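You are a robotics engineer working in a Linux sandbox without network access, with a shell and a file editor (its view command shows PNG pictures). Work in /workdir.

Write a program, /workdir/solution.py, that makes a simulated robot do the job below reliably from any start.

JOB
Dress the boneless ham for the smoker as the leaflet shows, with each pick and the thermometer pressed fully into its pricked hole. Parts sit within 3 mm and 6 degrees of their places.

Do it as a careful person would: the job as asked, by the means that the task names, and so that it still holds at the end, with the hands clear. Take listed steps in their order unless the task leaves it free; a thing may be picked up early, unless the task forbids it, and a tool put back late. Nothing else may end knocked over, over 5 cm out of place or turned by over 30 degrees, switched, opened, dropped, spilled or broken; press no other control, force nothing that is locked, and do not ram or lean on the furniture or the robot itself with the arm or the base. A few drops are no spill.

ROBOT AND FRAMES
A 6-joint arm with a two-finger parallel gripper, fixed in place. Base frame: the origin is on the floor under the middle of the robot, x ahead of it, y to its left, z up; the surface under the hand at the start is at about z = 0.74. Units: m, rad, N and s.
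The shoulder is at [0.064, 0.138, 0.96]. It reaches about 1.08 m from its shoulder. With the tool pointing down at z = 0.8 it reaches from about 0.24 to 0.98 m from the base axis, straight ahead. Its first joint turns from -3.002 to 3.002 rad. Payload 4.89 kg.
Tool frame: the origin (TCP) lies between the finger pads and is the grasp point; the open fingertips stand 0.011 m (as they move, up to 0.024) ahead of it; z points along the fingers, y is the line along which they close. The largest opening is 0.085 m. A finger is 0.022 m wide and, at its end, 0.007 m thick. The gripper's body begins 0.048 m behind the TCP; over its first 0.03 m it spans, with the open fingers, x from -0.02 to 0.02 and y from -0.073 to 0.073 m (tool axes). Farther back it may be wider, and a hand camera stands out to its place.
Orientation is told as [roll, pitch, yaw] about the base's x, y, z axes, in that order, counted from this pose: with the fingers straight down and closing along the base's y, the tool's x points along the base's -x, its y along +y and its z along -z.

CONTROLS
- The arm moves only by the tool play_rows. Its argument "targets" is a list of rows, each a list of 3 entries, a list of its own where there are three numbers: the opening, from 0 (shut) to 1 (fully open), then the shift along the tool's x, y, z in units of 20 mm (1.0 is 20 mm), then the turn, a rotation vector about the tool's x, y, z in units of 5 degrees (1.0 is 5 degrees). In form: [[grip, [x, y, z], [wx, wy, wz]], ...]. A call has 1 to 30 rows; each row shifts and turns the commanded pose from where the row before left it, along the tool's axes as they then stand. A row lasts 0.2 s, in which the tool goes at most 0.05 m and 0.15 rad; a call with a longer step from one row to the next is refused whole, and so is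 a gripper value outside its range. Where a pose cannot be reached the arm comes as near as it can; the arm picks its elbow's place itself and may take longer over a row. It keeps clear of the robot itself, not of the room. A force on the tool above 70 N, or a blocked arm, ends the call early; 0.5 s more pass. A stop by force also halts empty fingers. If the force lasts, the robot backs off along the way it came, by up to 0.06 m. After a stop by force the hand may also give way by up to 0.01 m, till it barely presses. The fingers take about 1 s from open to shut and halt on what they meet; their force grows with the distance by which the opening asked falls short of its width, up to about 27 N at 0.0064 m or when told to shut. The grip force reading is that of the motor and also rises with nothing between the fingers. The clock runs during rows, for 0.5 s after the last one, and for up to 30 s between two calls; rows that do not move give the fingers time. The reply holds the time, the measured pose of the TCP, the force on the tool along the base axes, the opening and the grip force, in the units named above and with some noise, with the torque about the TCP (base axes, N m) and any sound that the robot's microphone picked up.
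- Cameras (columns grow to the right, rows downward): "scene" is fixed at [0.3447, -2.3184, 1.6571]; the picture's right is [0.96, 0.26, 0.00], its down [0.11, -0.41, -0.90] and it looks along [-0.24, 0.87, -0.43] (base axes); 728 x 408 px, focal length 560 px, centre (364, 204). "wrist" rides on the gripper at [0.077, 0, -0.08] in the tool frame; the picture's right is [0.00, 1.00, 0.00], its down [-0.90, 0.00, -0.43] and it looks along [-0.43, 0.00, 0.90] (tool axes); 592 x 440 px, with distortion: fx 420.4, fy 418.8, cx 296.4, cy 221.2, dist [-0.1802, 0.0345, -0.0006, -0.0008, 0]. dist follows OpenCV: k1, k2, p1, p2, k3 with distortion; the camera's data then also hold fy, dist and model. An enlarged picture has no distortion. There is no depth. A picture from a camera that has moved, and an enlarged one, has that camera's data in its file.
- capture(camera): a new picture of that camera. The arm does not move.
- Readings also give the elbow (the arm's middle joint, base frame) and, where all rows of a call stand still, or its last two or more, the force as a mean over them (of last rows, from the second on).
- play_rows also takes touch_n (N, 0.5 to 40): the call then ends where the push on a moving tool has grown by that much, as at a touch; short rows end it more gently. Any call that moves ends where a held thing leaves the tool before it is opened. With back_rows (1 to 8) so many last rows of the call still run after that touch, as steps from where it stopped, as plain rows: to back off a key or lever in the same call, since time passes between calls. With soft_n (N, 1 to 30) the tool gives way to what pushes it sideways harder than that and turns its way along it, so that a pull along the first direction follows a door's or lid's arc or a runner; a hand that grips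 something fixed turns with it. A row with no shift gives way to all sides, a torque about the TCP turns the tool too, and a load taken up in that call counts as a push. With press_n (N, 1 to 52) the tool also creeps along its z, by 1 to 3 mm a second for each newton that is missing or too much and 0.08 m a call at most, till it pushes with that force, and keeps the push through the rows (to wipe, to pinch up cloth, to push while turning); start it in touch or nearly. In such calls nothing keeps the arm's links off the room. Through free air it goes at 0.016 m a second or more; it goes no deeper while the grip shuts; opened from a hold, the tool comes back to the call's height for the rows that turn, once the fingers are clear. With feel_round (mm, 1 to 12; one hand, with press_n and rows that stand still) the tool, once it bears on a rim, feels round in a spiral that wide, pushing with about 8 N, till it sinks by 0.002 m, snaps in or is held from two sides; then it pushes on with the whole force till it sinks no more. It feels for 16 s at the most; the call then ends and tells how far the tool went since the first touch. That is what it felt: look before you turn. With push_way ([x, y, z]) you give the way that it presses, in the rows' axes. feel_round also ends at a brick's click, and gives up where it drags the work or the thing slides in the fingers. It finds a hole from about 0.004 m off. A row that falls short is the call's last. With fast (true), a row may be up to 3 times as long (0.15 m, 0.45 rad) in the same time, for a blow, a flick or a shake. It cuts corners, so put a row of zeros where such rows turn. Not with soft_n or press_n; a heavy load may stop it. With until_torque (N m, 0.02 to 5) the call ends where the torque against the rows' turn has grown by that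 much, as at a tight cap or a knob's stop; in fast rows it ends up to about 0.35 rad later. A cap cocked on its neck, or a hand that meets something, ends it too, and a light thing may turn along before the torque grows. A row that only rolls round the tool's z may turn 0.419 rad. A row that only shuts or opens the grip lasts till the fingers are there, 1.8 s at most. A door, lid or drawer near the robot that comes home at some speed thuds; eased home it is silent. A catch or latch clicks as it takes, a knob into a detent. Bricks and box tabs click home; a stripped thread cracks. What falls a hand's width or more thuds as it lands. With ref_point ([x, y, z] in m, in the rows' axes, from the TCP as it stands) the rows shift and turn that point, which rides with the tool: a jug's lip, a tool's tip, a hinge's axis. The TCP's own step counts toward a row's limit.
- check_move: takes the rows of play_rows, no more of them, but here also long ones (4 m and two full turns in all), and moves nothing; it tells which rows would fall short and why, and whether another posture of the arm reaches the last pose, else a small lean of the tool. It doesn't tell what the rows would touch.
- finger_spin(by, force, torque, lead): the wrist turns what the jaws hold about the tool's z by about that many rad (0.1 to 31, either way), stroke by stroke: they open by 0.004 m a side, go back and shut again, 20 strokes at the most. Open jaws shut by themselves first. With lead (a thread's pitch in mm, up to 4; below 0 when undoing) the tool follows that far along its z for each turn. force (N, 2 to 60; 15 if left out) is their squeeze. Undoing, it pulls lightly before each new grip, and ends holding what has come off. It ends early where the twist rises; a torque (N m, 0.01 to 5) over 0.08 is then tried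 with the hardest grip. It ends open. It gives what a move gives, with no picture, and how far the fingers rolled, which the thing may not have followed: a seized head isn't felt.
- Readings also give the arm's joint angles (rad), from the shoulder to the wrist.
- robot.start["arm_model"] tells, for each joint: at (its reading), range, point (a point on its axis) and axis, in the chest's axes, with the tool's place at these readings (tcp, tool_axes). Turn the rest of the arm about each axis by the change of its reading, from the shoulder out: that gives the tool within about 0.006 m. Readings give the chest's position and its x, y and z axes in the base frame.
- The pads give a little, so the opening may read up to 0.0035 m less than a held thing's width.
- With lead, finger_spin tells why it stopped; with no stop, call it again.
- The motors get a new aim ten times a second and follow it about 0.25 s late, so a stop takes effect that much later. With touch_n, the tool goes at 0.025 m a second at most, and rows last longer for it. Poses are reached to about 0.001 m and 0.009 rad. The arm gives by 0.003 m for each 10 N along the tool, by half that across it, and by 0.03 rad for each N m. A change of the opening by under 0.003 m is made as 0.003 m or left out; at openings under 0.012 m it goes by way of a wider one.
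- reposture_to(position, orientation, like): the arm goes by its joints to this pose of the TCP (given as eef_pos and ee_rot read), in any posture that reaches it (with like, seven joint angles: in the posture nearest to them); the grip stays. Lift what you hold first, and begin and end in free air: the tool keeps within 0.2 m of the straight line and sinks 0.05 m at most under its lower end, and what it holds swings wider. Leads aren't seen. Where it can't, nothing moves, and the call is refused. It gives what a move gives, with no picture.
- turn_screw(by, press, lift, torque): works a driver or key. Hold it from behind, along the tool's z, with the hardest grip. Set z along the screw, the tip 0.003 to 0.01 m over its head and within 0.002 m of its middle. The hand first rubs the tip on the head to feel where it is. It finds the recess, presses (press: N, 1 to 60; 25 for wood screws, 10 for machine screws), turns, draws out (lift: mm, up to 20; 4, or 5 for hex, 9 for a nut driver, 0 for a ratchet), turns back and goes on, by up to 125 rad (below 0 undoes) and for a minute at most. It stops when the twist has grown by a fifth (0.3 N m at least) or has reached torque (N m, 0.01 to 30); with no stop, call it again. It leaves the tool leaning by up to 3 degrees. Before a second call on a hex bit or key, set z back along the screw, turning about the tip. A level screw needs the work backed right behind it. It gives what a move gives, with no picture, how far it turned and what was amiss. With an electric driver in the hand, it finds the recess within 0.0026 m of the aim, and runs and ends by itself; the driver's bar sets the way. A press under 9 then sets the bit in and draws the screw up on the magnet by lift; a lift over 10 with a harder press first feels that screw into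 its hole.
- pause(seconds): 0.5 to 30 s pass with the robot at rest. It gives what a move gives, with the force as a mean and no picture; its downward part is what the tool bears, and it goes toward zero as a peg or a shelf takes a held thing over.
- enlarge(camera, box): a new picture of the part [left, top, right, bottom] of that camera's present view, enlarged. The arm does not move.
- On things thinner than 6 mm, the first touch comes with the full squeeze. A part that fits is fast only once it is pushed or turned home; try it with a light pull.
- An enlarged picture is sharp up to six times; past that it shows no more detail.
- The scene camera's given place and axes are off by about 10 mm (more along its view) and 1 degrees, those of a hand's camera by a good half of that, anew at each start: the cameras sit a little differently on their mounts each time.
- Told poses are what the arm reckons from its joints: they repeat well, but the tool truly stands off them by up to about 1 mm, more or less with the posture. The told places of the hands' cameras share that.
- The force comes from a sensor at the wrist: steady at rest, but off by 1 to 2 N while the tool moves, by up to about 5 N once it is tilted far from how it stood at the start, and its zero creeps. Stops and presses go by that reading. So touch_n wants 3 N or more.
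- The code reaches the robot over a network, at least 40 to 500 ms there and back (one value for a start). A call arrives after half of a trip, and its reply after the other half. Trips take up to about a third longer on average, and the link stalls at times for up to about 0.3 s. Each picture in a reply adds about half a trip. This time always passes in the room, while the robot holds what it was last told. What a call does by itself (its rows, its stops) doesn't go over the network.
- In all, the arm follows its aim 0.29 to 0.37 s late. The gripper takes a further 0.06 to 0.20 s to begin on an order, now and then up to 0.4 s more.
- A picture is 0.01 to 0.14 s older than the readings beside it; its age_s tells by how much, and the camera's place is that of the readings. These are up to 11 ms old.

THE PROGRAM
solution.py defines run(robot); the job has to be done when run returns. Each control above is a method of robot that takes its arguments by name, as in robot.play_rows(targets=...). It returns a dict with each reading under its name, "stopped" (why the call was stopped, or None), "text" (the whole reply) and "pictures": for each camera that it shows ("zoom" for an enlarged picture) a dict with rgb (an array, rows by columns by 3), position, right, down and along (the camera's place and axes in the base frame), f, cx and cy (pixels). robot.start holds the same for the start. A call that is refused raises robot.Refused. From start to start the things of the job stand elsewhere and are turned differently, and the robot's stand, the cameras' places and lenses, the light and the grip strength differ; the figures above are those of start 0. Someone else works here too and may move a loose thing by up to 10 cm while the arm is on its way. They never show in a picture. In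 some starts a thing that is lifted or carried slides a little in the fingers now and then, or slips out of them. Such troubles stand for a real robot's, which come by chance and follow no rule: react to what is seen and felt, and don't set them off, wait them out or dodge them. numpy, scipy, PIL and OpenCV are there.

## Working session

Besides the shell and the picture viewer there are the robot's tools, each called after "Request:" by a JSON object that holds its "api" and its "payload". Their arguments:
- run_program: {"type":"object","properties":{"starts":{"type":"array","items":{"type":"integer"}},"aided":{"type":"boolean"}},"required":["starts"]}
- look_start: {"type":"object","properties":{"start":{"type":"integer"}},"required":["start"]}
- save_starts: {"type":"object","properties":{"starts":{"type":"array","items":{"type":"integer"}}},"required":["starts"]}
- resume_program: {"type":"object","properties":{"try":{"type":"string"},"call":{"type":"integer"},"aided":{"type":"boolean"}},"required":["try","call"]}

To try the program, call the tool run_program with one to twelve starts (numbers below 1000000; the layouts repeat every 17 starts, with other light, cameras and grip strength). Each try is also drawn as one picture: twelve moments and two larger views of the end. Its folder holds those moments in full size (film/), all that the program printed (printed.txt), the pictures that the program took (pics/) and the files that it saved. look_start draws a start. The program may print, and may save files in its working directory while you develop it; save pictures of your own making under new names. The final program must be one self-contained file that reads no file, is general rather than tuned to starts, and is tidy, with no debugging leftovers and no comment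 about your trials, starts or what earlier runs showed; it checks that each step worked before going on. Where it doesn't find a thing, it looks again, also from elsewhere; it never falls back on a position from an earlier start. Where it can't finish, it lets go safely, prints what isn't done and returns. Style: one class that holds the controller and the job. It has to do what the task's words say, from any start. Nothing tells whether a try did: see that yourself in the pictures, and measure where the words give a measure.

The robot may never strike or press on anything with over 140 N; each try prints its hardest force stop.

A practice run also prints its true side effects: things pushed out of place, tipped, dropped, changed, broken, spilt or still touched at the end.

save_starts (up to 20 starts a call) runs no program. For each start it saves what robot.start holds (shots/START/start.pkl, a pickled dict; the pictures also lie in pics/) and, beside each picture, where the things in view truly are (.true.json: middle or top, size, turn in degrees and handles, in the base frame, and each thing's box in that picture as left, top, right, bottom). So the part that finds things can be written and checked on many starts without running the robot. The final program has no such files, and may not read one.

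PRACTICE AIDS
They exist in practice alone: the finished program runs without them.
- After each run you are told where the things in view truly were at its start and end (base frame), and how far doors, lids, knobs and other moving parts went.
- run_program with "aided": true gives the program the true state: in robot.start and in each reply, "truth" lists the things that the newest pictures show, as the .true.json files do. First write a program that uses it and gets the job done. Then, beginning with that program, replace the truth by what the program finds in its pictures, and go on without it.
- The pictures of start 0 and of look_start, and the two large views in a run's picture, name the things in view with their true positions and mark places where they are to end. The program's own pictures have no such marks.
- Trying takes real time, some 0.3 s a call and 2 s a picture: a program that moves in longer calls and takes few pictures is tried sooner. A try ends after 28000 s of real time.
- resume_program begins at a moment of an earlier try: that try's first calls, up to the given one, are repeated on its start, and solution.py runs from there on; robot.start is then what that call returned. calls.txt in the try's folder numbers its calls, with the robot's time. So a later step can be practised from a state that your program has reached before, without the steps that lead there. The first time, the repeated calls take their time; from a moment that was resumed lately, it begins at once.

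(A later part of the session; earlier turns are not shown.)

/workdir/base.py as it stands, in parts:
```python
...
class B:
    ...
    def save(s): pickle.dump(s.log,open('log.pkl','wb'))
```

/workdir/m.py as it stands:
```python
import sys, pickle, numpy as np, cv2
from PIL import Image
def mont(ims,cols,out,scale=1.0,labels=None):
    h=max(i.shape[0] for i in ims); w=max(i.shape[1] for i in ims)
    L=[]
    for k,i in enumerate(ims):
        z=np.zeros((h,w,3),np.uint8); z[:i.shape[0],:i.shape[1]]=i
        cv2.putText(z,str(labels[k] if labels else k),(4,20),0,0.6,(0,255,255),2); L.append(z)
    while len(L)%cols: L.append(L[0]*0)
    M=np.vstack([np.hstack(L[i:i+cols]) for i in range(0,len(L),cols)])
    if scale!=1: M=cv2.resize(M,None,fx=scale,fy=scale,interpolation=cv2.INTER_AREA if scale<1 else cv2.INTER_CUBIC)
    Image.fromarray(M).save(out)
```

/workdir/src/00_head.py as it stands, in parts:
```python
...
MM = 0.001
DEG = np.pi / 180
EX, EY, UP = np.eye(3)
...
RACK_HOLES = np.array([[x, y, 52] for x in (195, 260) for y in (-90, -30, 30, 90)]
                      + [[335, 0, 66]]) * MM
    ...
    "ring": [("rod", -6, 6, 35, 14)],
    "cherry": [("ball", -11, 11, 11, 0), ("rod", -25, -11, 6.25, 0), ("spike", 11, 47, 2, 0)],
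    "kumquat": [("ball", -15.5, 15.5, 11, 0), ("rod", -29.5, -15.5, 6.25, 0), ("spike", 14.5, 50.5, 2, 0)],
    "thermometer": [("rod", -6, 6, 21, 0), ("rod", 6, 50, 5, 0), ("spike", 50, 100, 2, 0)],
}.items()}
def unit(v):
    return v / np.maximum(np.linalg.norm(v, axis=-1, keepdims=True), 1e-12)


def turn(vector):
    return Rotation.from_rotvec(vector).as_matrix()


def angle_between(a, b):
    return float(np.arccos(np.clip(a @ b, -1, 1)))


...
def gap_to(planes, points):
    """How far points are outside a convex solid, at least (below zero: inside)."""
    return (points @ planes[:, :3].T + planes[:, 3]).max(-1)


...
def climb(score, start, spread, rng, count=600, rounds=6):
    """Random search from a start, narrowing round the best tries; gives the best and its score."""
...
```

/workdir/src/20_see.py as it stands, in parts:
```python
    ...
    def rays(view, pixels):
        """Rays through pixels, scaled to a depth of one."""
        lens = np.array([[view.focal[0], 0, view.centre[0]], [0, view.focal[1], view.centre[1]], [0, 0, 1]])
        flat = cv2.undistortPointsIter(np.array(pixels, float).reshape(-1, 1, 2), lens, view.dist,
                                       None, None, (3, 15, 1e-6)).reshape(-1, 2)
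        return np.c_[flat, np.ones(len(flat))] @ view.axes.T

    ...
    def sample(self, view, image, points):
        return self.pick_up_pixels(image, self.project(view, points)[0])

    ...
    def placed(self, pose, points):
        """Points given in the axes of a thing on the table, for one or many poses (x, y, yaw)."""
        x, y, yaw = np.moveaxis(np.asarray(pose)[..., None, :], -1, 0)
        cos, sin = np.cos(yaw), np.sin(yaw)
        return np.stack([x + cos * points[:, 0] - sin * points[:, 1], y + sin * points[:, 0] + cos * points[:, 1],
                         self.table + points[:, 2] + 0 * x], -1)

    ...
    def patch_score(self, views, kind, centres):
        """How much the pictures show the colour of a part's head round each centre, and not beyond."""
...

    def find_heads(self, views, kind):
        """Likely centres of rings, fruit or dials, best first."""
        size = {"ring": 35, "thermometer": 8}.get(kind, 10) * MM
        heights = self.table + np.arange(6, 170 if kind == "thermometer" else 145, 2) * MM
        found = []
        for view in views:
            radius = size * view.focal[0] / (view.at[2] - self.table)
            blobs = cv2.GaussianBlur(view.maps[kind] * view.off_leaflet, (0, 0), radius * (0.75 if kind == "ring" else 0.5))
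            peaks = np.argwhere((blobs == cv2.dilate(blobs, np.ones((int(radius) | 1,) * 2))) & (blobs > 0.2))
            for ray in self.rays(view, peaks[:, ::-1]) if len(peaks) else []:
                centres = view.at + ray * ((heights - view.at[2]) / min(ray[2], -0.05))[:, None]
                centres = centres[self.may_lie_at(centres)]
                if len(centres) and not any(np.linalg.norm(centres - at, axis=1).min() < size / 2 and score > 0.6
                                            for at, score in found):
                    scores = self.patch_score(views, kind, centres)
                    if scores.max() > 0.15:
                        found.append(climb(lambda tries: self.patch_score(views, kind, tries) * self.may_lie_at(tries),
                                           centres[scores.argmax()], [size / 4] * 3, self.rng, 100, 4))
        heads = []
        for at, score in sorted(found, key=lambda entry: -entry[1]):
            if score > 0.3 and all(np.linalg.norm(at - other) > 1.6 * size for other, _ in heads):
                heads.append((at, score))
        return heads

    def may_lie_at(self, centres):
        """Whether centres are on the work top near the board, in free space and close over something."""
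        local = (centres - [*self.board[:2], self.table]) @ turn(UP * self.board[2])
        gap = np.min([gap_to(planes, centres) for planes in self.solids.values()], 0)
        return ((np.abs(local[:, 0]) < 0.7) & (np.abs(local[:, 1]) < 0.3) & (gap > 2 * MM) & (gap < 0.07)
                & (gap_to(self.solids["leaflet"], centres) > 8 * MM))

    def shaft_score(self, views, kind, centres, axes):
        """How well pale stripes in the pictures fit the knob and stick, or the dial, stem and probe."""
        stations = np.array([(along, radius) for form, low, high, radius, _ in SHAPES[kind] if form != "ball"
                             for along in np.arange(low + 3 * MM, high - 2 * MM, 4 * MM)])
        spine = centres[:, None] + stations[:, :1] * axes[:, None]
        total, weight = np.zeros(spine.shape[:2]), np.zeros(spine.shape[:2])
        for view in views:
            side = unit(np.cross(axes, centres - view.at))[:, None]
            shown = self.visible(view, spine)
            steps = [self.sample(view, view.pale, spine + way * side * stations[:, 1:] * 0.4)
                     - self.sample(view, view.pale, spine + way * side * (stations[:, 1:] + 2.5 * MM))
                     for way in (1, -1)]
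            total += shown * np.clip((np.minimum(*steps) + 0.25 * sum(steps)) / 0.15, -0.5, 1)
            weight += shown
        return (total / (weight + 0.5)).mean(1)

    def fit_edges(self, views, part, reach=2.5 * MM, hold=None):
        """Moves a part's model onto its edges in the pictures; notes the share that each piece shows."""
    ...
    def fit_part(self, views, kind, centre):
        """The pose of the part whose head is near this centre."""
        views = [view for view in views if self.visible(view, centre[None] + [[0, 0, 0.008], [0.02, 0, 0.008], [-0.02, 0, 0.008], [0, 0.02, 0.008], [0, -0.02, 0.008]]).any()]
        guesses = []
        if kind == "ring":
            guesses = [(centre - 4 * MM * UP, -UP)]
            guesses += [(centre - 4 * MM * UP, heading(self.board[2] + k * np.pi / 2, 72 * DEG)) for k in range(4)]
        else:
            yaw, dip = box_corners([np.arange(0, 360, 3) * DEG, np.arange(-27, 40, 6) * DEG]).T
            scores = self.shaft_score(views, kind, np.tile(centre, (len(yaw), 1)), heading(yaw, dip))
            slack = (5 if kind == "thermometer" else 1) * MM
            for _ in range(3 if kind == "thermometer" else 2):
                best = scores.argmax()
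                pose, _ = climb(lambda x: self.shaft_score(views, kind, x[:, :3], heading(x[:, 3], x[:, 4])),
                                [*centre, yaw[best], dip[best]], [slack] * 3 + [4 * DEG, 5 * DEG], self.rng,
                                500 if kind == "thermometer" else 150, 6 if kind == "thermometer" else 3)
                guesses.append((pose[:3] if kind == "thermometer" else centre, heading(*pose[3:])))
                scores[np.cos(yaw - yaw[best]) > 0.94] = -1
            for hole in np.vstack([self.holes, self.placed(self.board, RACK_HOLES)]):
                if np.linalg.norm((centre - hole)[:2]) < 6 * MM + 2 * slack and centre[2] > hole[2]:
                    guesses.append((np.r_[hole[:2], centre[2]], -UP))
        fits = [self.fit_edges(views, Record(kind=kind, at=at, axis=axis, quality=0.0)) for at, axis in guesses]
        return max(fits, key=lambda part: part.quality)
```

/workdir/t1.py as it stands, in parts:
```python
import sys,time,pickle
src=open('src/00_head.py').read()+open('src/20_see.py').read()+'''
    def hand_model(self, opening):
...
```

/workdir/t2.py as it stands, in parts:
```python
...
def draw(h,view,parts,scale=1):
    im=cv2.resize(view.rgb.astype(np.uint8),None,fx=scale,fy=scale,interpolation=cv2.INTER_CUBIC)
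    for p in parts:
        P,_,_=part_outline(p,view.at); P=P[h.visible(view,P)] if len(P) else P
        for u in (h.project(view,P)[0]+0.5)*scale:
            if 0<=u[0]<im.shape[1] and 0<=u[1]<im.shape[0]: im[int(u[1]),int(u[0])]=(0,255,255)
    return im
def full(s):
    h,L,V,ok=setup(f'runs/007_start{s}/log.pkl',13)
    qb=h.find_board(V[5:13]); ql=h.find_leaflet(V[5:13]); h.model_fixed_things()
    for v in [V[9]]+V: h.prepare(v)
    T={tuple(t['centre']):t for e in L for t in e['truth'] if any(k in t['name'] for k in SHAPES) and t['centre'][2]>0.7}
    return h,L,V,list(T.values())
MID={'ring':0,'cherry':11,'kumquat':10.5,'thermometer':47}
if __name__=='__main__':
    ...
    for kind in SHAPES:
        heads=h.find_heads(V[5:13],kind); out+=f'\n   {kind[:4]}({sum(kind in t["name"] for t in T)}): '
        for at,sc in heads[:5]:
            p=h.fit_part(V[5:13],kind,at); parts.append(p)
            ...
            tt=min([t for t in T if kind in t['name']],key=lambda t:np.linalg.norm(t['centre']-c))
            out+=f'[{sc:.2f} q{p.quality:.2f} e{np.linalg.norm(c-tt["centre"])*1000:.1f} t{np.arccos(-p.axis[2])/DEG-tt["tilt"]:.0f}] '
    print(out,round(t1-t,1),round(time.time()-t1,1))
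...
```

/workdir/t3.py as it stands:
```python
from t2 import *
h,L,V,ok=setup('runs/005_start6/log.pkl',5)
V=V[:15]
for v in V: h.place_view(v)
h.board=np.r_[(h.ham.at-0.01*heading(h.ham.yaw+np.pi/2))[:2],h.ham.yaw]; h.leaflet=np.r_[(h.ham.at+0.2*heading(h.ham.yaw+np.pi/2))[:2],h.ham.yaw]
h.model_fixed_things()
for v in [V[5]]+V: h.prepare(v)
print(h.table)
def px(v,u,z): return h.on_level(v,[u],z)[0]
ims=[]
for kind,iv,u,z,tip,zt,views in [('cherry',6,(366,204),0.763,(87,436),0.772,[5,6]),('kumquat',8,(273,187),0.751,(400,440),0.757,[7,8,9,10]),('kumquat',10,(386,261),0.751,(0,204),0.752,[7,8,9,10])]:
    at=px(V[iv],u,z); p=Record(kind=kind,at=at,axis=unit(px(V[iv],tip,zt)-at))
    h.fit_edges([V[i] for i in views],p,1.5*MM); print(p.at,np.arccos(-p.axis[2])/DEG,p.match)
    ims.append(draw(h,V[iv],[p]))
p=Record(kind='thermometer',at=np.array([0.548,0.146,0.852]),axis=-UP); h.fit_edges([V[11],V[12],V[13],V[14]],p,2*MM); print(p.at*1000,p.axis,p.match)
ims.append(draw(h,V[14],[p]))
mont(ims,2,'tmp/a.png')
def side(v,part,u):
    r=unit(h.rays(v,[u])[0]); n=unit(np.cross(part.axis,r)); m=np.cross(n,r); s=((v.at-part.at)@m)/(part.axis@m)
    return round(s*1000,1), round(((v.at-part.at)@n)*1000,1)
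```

View /workdir/tmp/a.png

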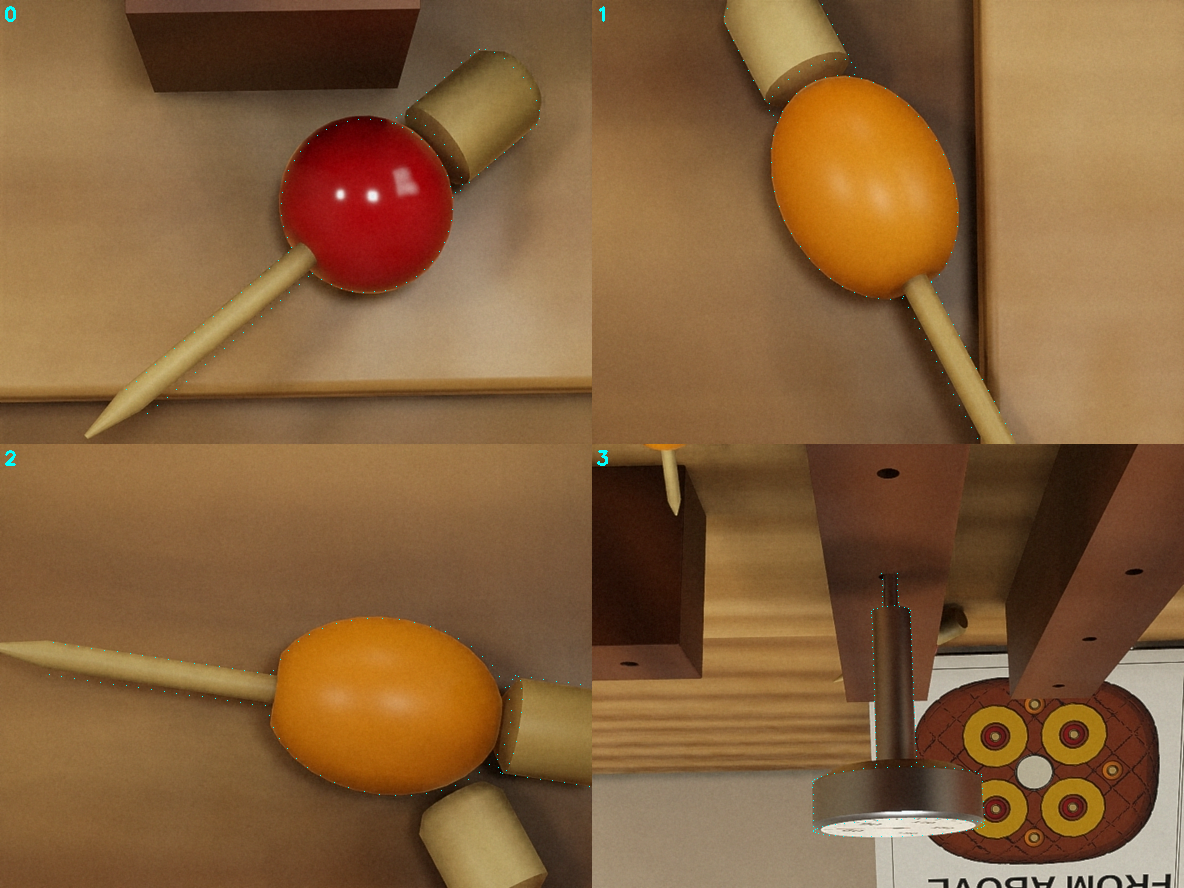

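```bash
cd /workdir; export OMP_NUM_THREADS=1 OPENBLAS_NUM_THREADS=1; cat >> t3.py <<'E'
def rect(v,p,s0,s1,r,res):
    n=unit(np.cross(p.axis,v.at-p.at)); ss,rr=np.meshgrid(np.arange(s0,s1,res),np.arange(-r,r,res))
    im=h.sample(v,v.rgb,p.at+(ss[...,None]*p.axis+rr[...,None]*n)*MM).astype(np.uint8); ov=im.copy()
    for s in range(s0,s1,5): cv2.line(ov,(int((s-s0)/res),0),(int((s-s0)/res),999),(0,255,255) if s else (0,0,255),1)
    for s in range(-r,r,5): cv2.line(ov,(0,int((s+r)/res)),(1999,int((s+r)/res)),(0,255,255),1)
    print('view angle',angle_between(p.axis,unit(v.at-p.at))/DEG)
    return cv2.addWeighted(im,0.65,ov,0.35,0)
out=[]
for kind,iv,u,z,tip,zt,views in [('cherry',6,(366,204),0.763,(87,436),0.772,[6]),('kumquat',10,(386,261),0.751,(0,204),0.752,[10])]:
    at=px(V[iv],u,z+0.0005); q=Record(kind=kind,at=at,axis=unit(px(V[iv],tip,zt+0.0005)-at))
    out.append(rect(V[iv],q,-35,55,15,0.08))
out.append(rect(V[14],p,-15,75,25,0.08)[:500])
Image=__import__('PIL.Image').Image
Image.fromarray(np.vstack(out)).save('tmp/a.png')
E
python3 t3.py | tail -3
```

```text
view angle 71.27257338439549
view angle 86.2996453733674
view angle 97.03021688696805
```

View /workdir/tmp/a.png

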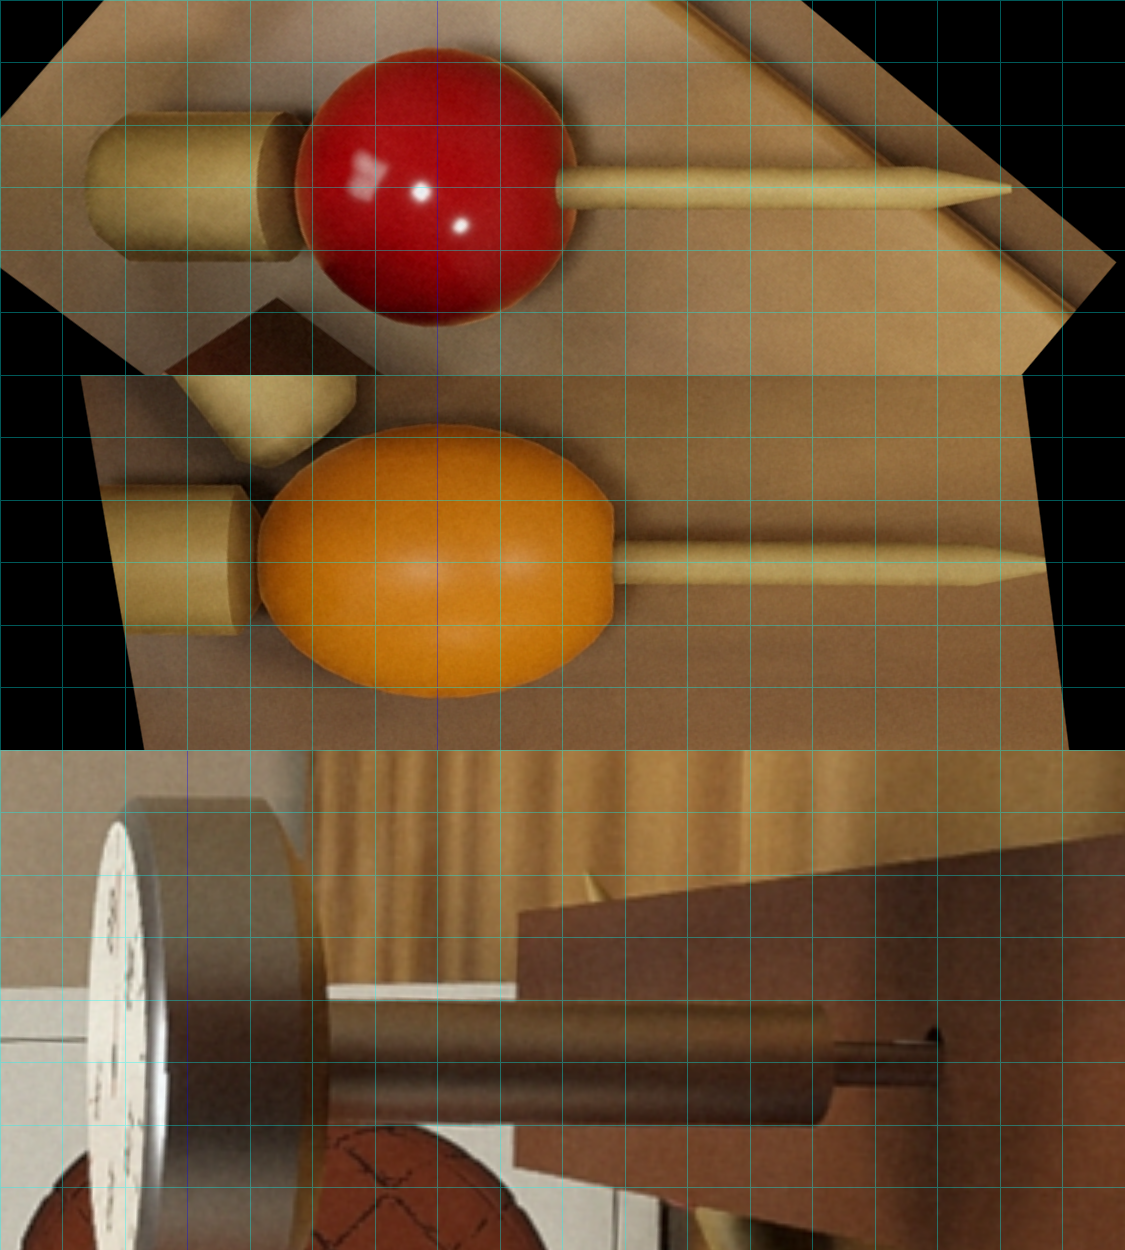

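```bash
cd /workdir; export OMP_NUM_THREADS=1 OPENBLAS_NUM_THREADS=1
python3 - <<'E'
import re
p='src/00_head.py'; s=open(p).read()
s=s.replace('("rod", -25, -11, 6.25, 0), ("spike", 11, 47, 2, 0)','("rod", -25.3, -12, 6, 0), ("spike", 10, 46, 1.7, 0)')
s=s.replace('("ball", -15.5, 15.5, 11, 0), ("rod", -29.5, -15.5, 6.25, 0), ("spike", 14.5, 50.5, 2, 0)','("ball", -14.7, 14.7, 11, 0), ("rod", -29.3, -16, 6, 0), ("spike", 14, 50, 1.7, 0)')
s=s.replace('("rod", -6, 6, 21, 0), ("rod", 6, 50, 5, 0), ("spike", 50, 100, 2, 0)','("rod", -5.5, 6, 21, 0), ("rod", 6, 50, 5, 0), ("spike", 50, 100, 1.7, 0)')
open(p,'w').write(s)
p='src/20_see.py'; s=open(p).read()
a=s.index('    def find_heads'); b=s.index('    def shaft_score')
s=s[:a]+'''    def find_heads(self, views, kind):
        """Likely centres of ring tops, fruit or dials, best first."""
        size = {"ring": 35, "thermometer": 8}.get(kind, 10) * MM
        heights = self.table + np.arange(6, 200, 2) * MM

        def score(centres):
            return self.patch_score(views, kind, centres) - self.unlikeliness(kind, centres)

        found = []
        for view in views:
            radius = size * view.focal[0] / (view.at[2] - self.table)
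            blobs = cv2.GaussianBlur(view.maps[kind] * view.off_leaflet, (0, 0), radius * (0.75 if kind == "ring" else 0.5))
            peaks = np.argwhere((blobs == cv2.dilate(blobs, np.ones((int(radius) | 1,) * 2))) & (blobs > 0.2))
            for ray in self.rays(view, peaks[:, ::-1]) if len(peaks) else []:
                centres = view.at + ray * ((heights - view.at[2]) / min(ray[2], -0.05))[:, None]
                centres = centres[self.unlikeliness(kind, centres) < 1]
                if len(centres) and not any(np.linalg.norm(centres - at, axis=1).min() < size / 2 and value > 0.6
                                            for at, value in found):
                    scores = score(centres)
                    if scores.max() > 0.15:
                        found.append(climb(score, centres[scores.argmax()], [size / 4] * 3, self.rng, 100, 4))
        heads = []
        for at, value in sorted(found, key=lambda entry: -entry[1]):
            if value > 0.3 and all(np.linalg.norm(at - other) > 1.6 * size for other, _ in heads):
                heads.append((at, value))
        return heads

    def all_holes(self):
        return np.vstack([self.holes, self.placed(self.board, RACK_HOLES)])

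    def unlikeliness(self, kind, centres):
        """Zero for heads that rest on something or stand over a hole, one where none can be."""
        least, usual = {"ring": (8, 13), "thermometer": (5, 23)}.get(kind, (7, 12))
        local = (centres - [*self.board[:2], self.table]) @ turn(UP * self.board[2])
        gap = np.min([gap_to(planes, centres) for planes in self.solids.values()], 0) / MM
        floating = np.clip((gap - usual) * 0.015, 0, 0.4)
        if kind != "ring":
            floating *= np.linalg.norm(centres[:, None, :2] - self.all_holes()[:, :2], axis=-1).min(1) > 7 * MM
        possible = ((np.abs(local[:, 0]) < 0.7) & (local[:, 1] > -0.255) & (local[:, 1] < 0.3) & (gap > least)
                    & (gap < usual + 60))
        return np.where(possible, floating, 1.0)

'''+s[b:]
s=s.replace('for hole in np.vstack([self.holes, self.placed(self.board, RACK_HOLES)]):','for hole in self.all_holes():')
s=s.replace('''        fits = [self.fit_edges(views, Record(kind=kind, at=at, axis=axis, quality=0.0)) for at, axis in guesses]
        return max(fits, key=lambda part: part.quality)''','''        fits = [self.fit_edges(views, Record(kind=kind, at=at, axis=axis, quality=0.0)) for at, axis in guesses]
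        for part in fits:
            part.merit = part.quality
            if kind != "ring":
                upright = part.axis[2] < -0.95
                part.merit += 0.35 if upright else 0.5 * self.shaft_score(views, kind, part.at[None], part.axis[None])[0]
        return max(fits, key=lambda part: part.merit)''')
s=s.replace('guesses = [(centre - 4 * MM * UP, -UP)]','guesses = [(centre - 6 * MM * UP, -UP)]').replace('centre - 4 * MM * UP, heading','centre - 6 * MM * UP, heading')
open(p,'w').write(s)
p='t2.py'; s=open(p).read()
s=s.replace("'cherry':11,'kumquat':10.5","'cherry':10,'kumquat':10").replace('q{p.quality:.2f}','m{p.merit:.2f}').replace("out+=f'[{sc:.2f} ","out+=f'[{sc:.1f} ")
s=s.replace("            out+=f'[","            if abs(np.arccos(-p.axis[2])/DEG-tt['tilt'])>4 or np.linalg.norm(c-tt['centre'])>0.003 or kind[0]=='t': out+=f'[").replace("f'\\n   {kind[:4]}({sum(kind in t[\"name\"] for t in T)}): '","f' {kind[0].upper()}:'")
open(p,'w').write(s)
E
python3 t2.py
```

```text
1 yaw -44.94 -44.90 |  R:[0.9 m0.78 e2.5 t4] [0.8 m0.86 e7.6 t5] [0.8 m0.51 e3.3 t9]  C:[0.9 m0.84 e1.6 t6]  K:[0.3 m0.33 e612.0 t-11]  T:[0.9 m0.83 e4.7 t-8] [0.7 m0.55 e661.9 t52] [0.7 m0.34 e739.5 t59] [0.6 m0.28 e438.0 t31] [0.5 m0.30 e986.7 t48]  5.7 8.5
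2 yaw -44.96 -44.91 |  R:[0.8 m0.57 e5.8 t15] [0.8 m0.29 e6.8 t20] [0.8 m0.32 e11.7 t10] [0.8 m0.36 e7.3 t25]  C: K:[0.9 m1.27 e1.7 t4]  T:[0.8 m0.97 e3.9 t-6] [0.8 m0.97 e4.0 t-6] [0.7 m0.92 e6.9 t-5] [0.6 m0.28 e837.6 t53] [0.6 m0.33 e824.0 t31]  5.6 8.1
4 yaw -45.01 -45.02 |  R: C:[0.9 m0.84 e3.0 t5]  K:[0.3 m0.31 e430.6 t-1]  T:[0.8 m1.00 e1.6 t1] [0.7 m0.50 e389.7 t36] [0.7 m0.72 e13.4 t-2] [0.7 m1.00 e1.5 t1] [0.7 m0.49 e645.2 t30]  5.1 11.4
5 yaw -45.05 -45.12 |  R:[0.9 m0.74 e3.4 t8] [0.8 m0.29 e8.4 t17] [0.7 m0.38 e8.6 t3] [0.6 m0.48 e13.2 t2]  C:[0.9 m0.99 e1.2 t5]  K:[0.9 m1.07 e3.7 t-5] [0.9 m0.88 e4.9 t0] [0.8 m0.45 e3.7 t-21] [0.7 m0.42 e10.2 t-25] [0.4 m0.37 e425.2 t7]  T:[0.9 m0.78 e6.1 t4] [0.9 m0.99 e2.1 t1] [0.8 m0.85 e11.0 t-2] [0.8 m0.97 e2.6 t0] [0.8 m0.55 e812.8 t-11]  4.9 41.6
8 yaw -44.99 -44.94 |  R:[0.9 m0.83 e3.8 t5]  C:[0.9 m0.98 e2.1 t-4]  K:[0.9 m0.57 e4.2 t-5] [0.9 m0.79 e4.1 t2] [0.4 m0.43 e453.0 t9]  T:[0.8 m0.92 e2.4 t-3] [0.8 m0.93 e2.9 t6] [0.7 m0.52 e675.7 t-20] [0.7 m1.00 e1.0 t0] [0.7 m0.36 e611.9 t35]  5.0 68.5
9 yaw -45.00 -45.01 |  R:[0.9 m0.68 e1.7 t7] [0.7 m0.86 e3.6 t0] [0.7 m0.55 e2.9 t6]  C: K:[0.9 m0.82 e3.2 t-2] [0.8 m0.91 e4.9 t-14] [0.4 m0.40 e100.8 t11]  T:[0.9 m0.83 e4.3 t-6] [0.7 m0.86 e361.4 t19] [0.6 m0.37 e871.2 t12] [0.6 m0.72 e497.7 t22] [0.6 m0.36 e1043.0 t42]  4.3 79.3
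10 yaw -45.03 -45.03 |  R:[0.9 m0.72 e7.8 t13] [0.9 m0.79 e3.5 t1] [0.9 m0.41 e16.8 t23]  C:[0.9 m1.15 e3.3 t-2]  K:[0.9 m0.55 e21.3 t-25] [0.9 m1.27 e0.7 t-4] [0.6 m0.33 e199.9 t-32]  T:[0.8 m0.69 e340.6 t44] [0.8 m0.61 e20.5 t1] [0.8 m1.04 e2.1 t1] [0.8 m0.94 e2.6 t-5] [0.8 m0.41 e373.2 t-1]  4.3 9.0
11 yaw -45.03 -45.05 |  R:[0.8 m0.60 e0.3 t5] [0.8 m0.78 e3.9 t2]  C: K:[0.6 m0.33 e3.0 t7] [0.4 m0.34 e433.2 t-19]  T:[0.7 m1.04 e1.8 t1] [0.7 m0.90 e4.1 t-3] [0.7 m1.04 e1.8 t1] [0.6 m0.81 e7.9 t-10] [0.6 m0.43 e221.1 t25]  3.9 7.0
13 yaw -44.93 -44.92 |  R:[0.9 m0.72 e2.0 t7]  C: K:[0.9 m0.56 e1.4 t5] [0.9 m1.05 e2.9 t-5] [0.5 m0.30 e412.8 t-2]  T:[0.9 m0.85 e9.7 t-13] [0.8 m0.75 e354.7 t38] [0.8 m0.62 e351.3 t10] [0.8 m0.61 e329.2 t62] [0.7 m0.38 e845.9 t29]  4.6 9.2
14 yaw -45.01 -45.09 |  R:[0.9 m0.85 e5.7 t0] [0.9 m0.58 e2.3 t15] [0.8 m0.57 e7.2 t13] [0.8 m0.47 e3.9 t2]  C: K:[0.4 m0.48 e535.5 t-4]  T:[0.9 m0.81 e2.7 t-7] [0.9 m0.81 e2.7 t-7] [0.8 m0.85 e6.6 t8] [0.7 m0.57 e707.4 t1] [0.7 m0.50 e671.9 t50]  3.7 7.8
```

```bash
cd /workdir; export OMP_NUM_THREADS=1 OPENBLAS_NUM_THREADS=1; cat > t4.py <<'E'
from t2 import *
ims=[]
for s,i in [(5,9),(9,7),(2,6)]:
    h,L,V,T=full(s); parts=pickle.load(open(f'tmp/parts{s}.pkl','rb')); v=V[i]
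    m=v.maps; col=m['cherry'][...,None]*[255,0,0]+m['kumquat'][...,None]*[255,130,0]+m['ring'][...,None]*[0,255,0]+m['thermometer'][...,None]*[80,80,255]
    ims.append((draw(h,v,parts),np.clip(col,0,255).astype(np.uint8)))
mont([a for a,b in ims]+[b for a,b in ims],3,'tmp/a.png')
E
python3 t4.py
```

```text
(no output)
```

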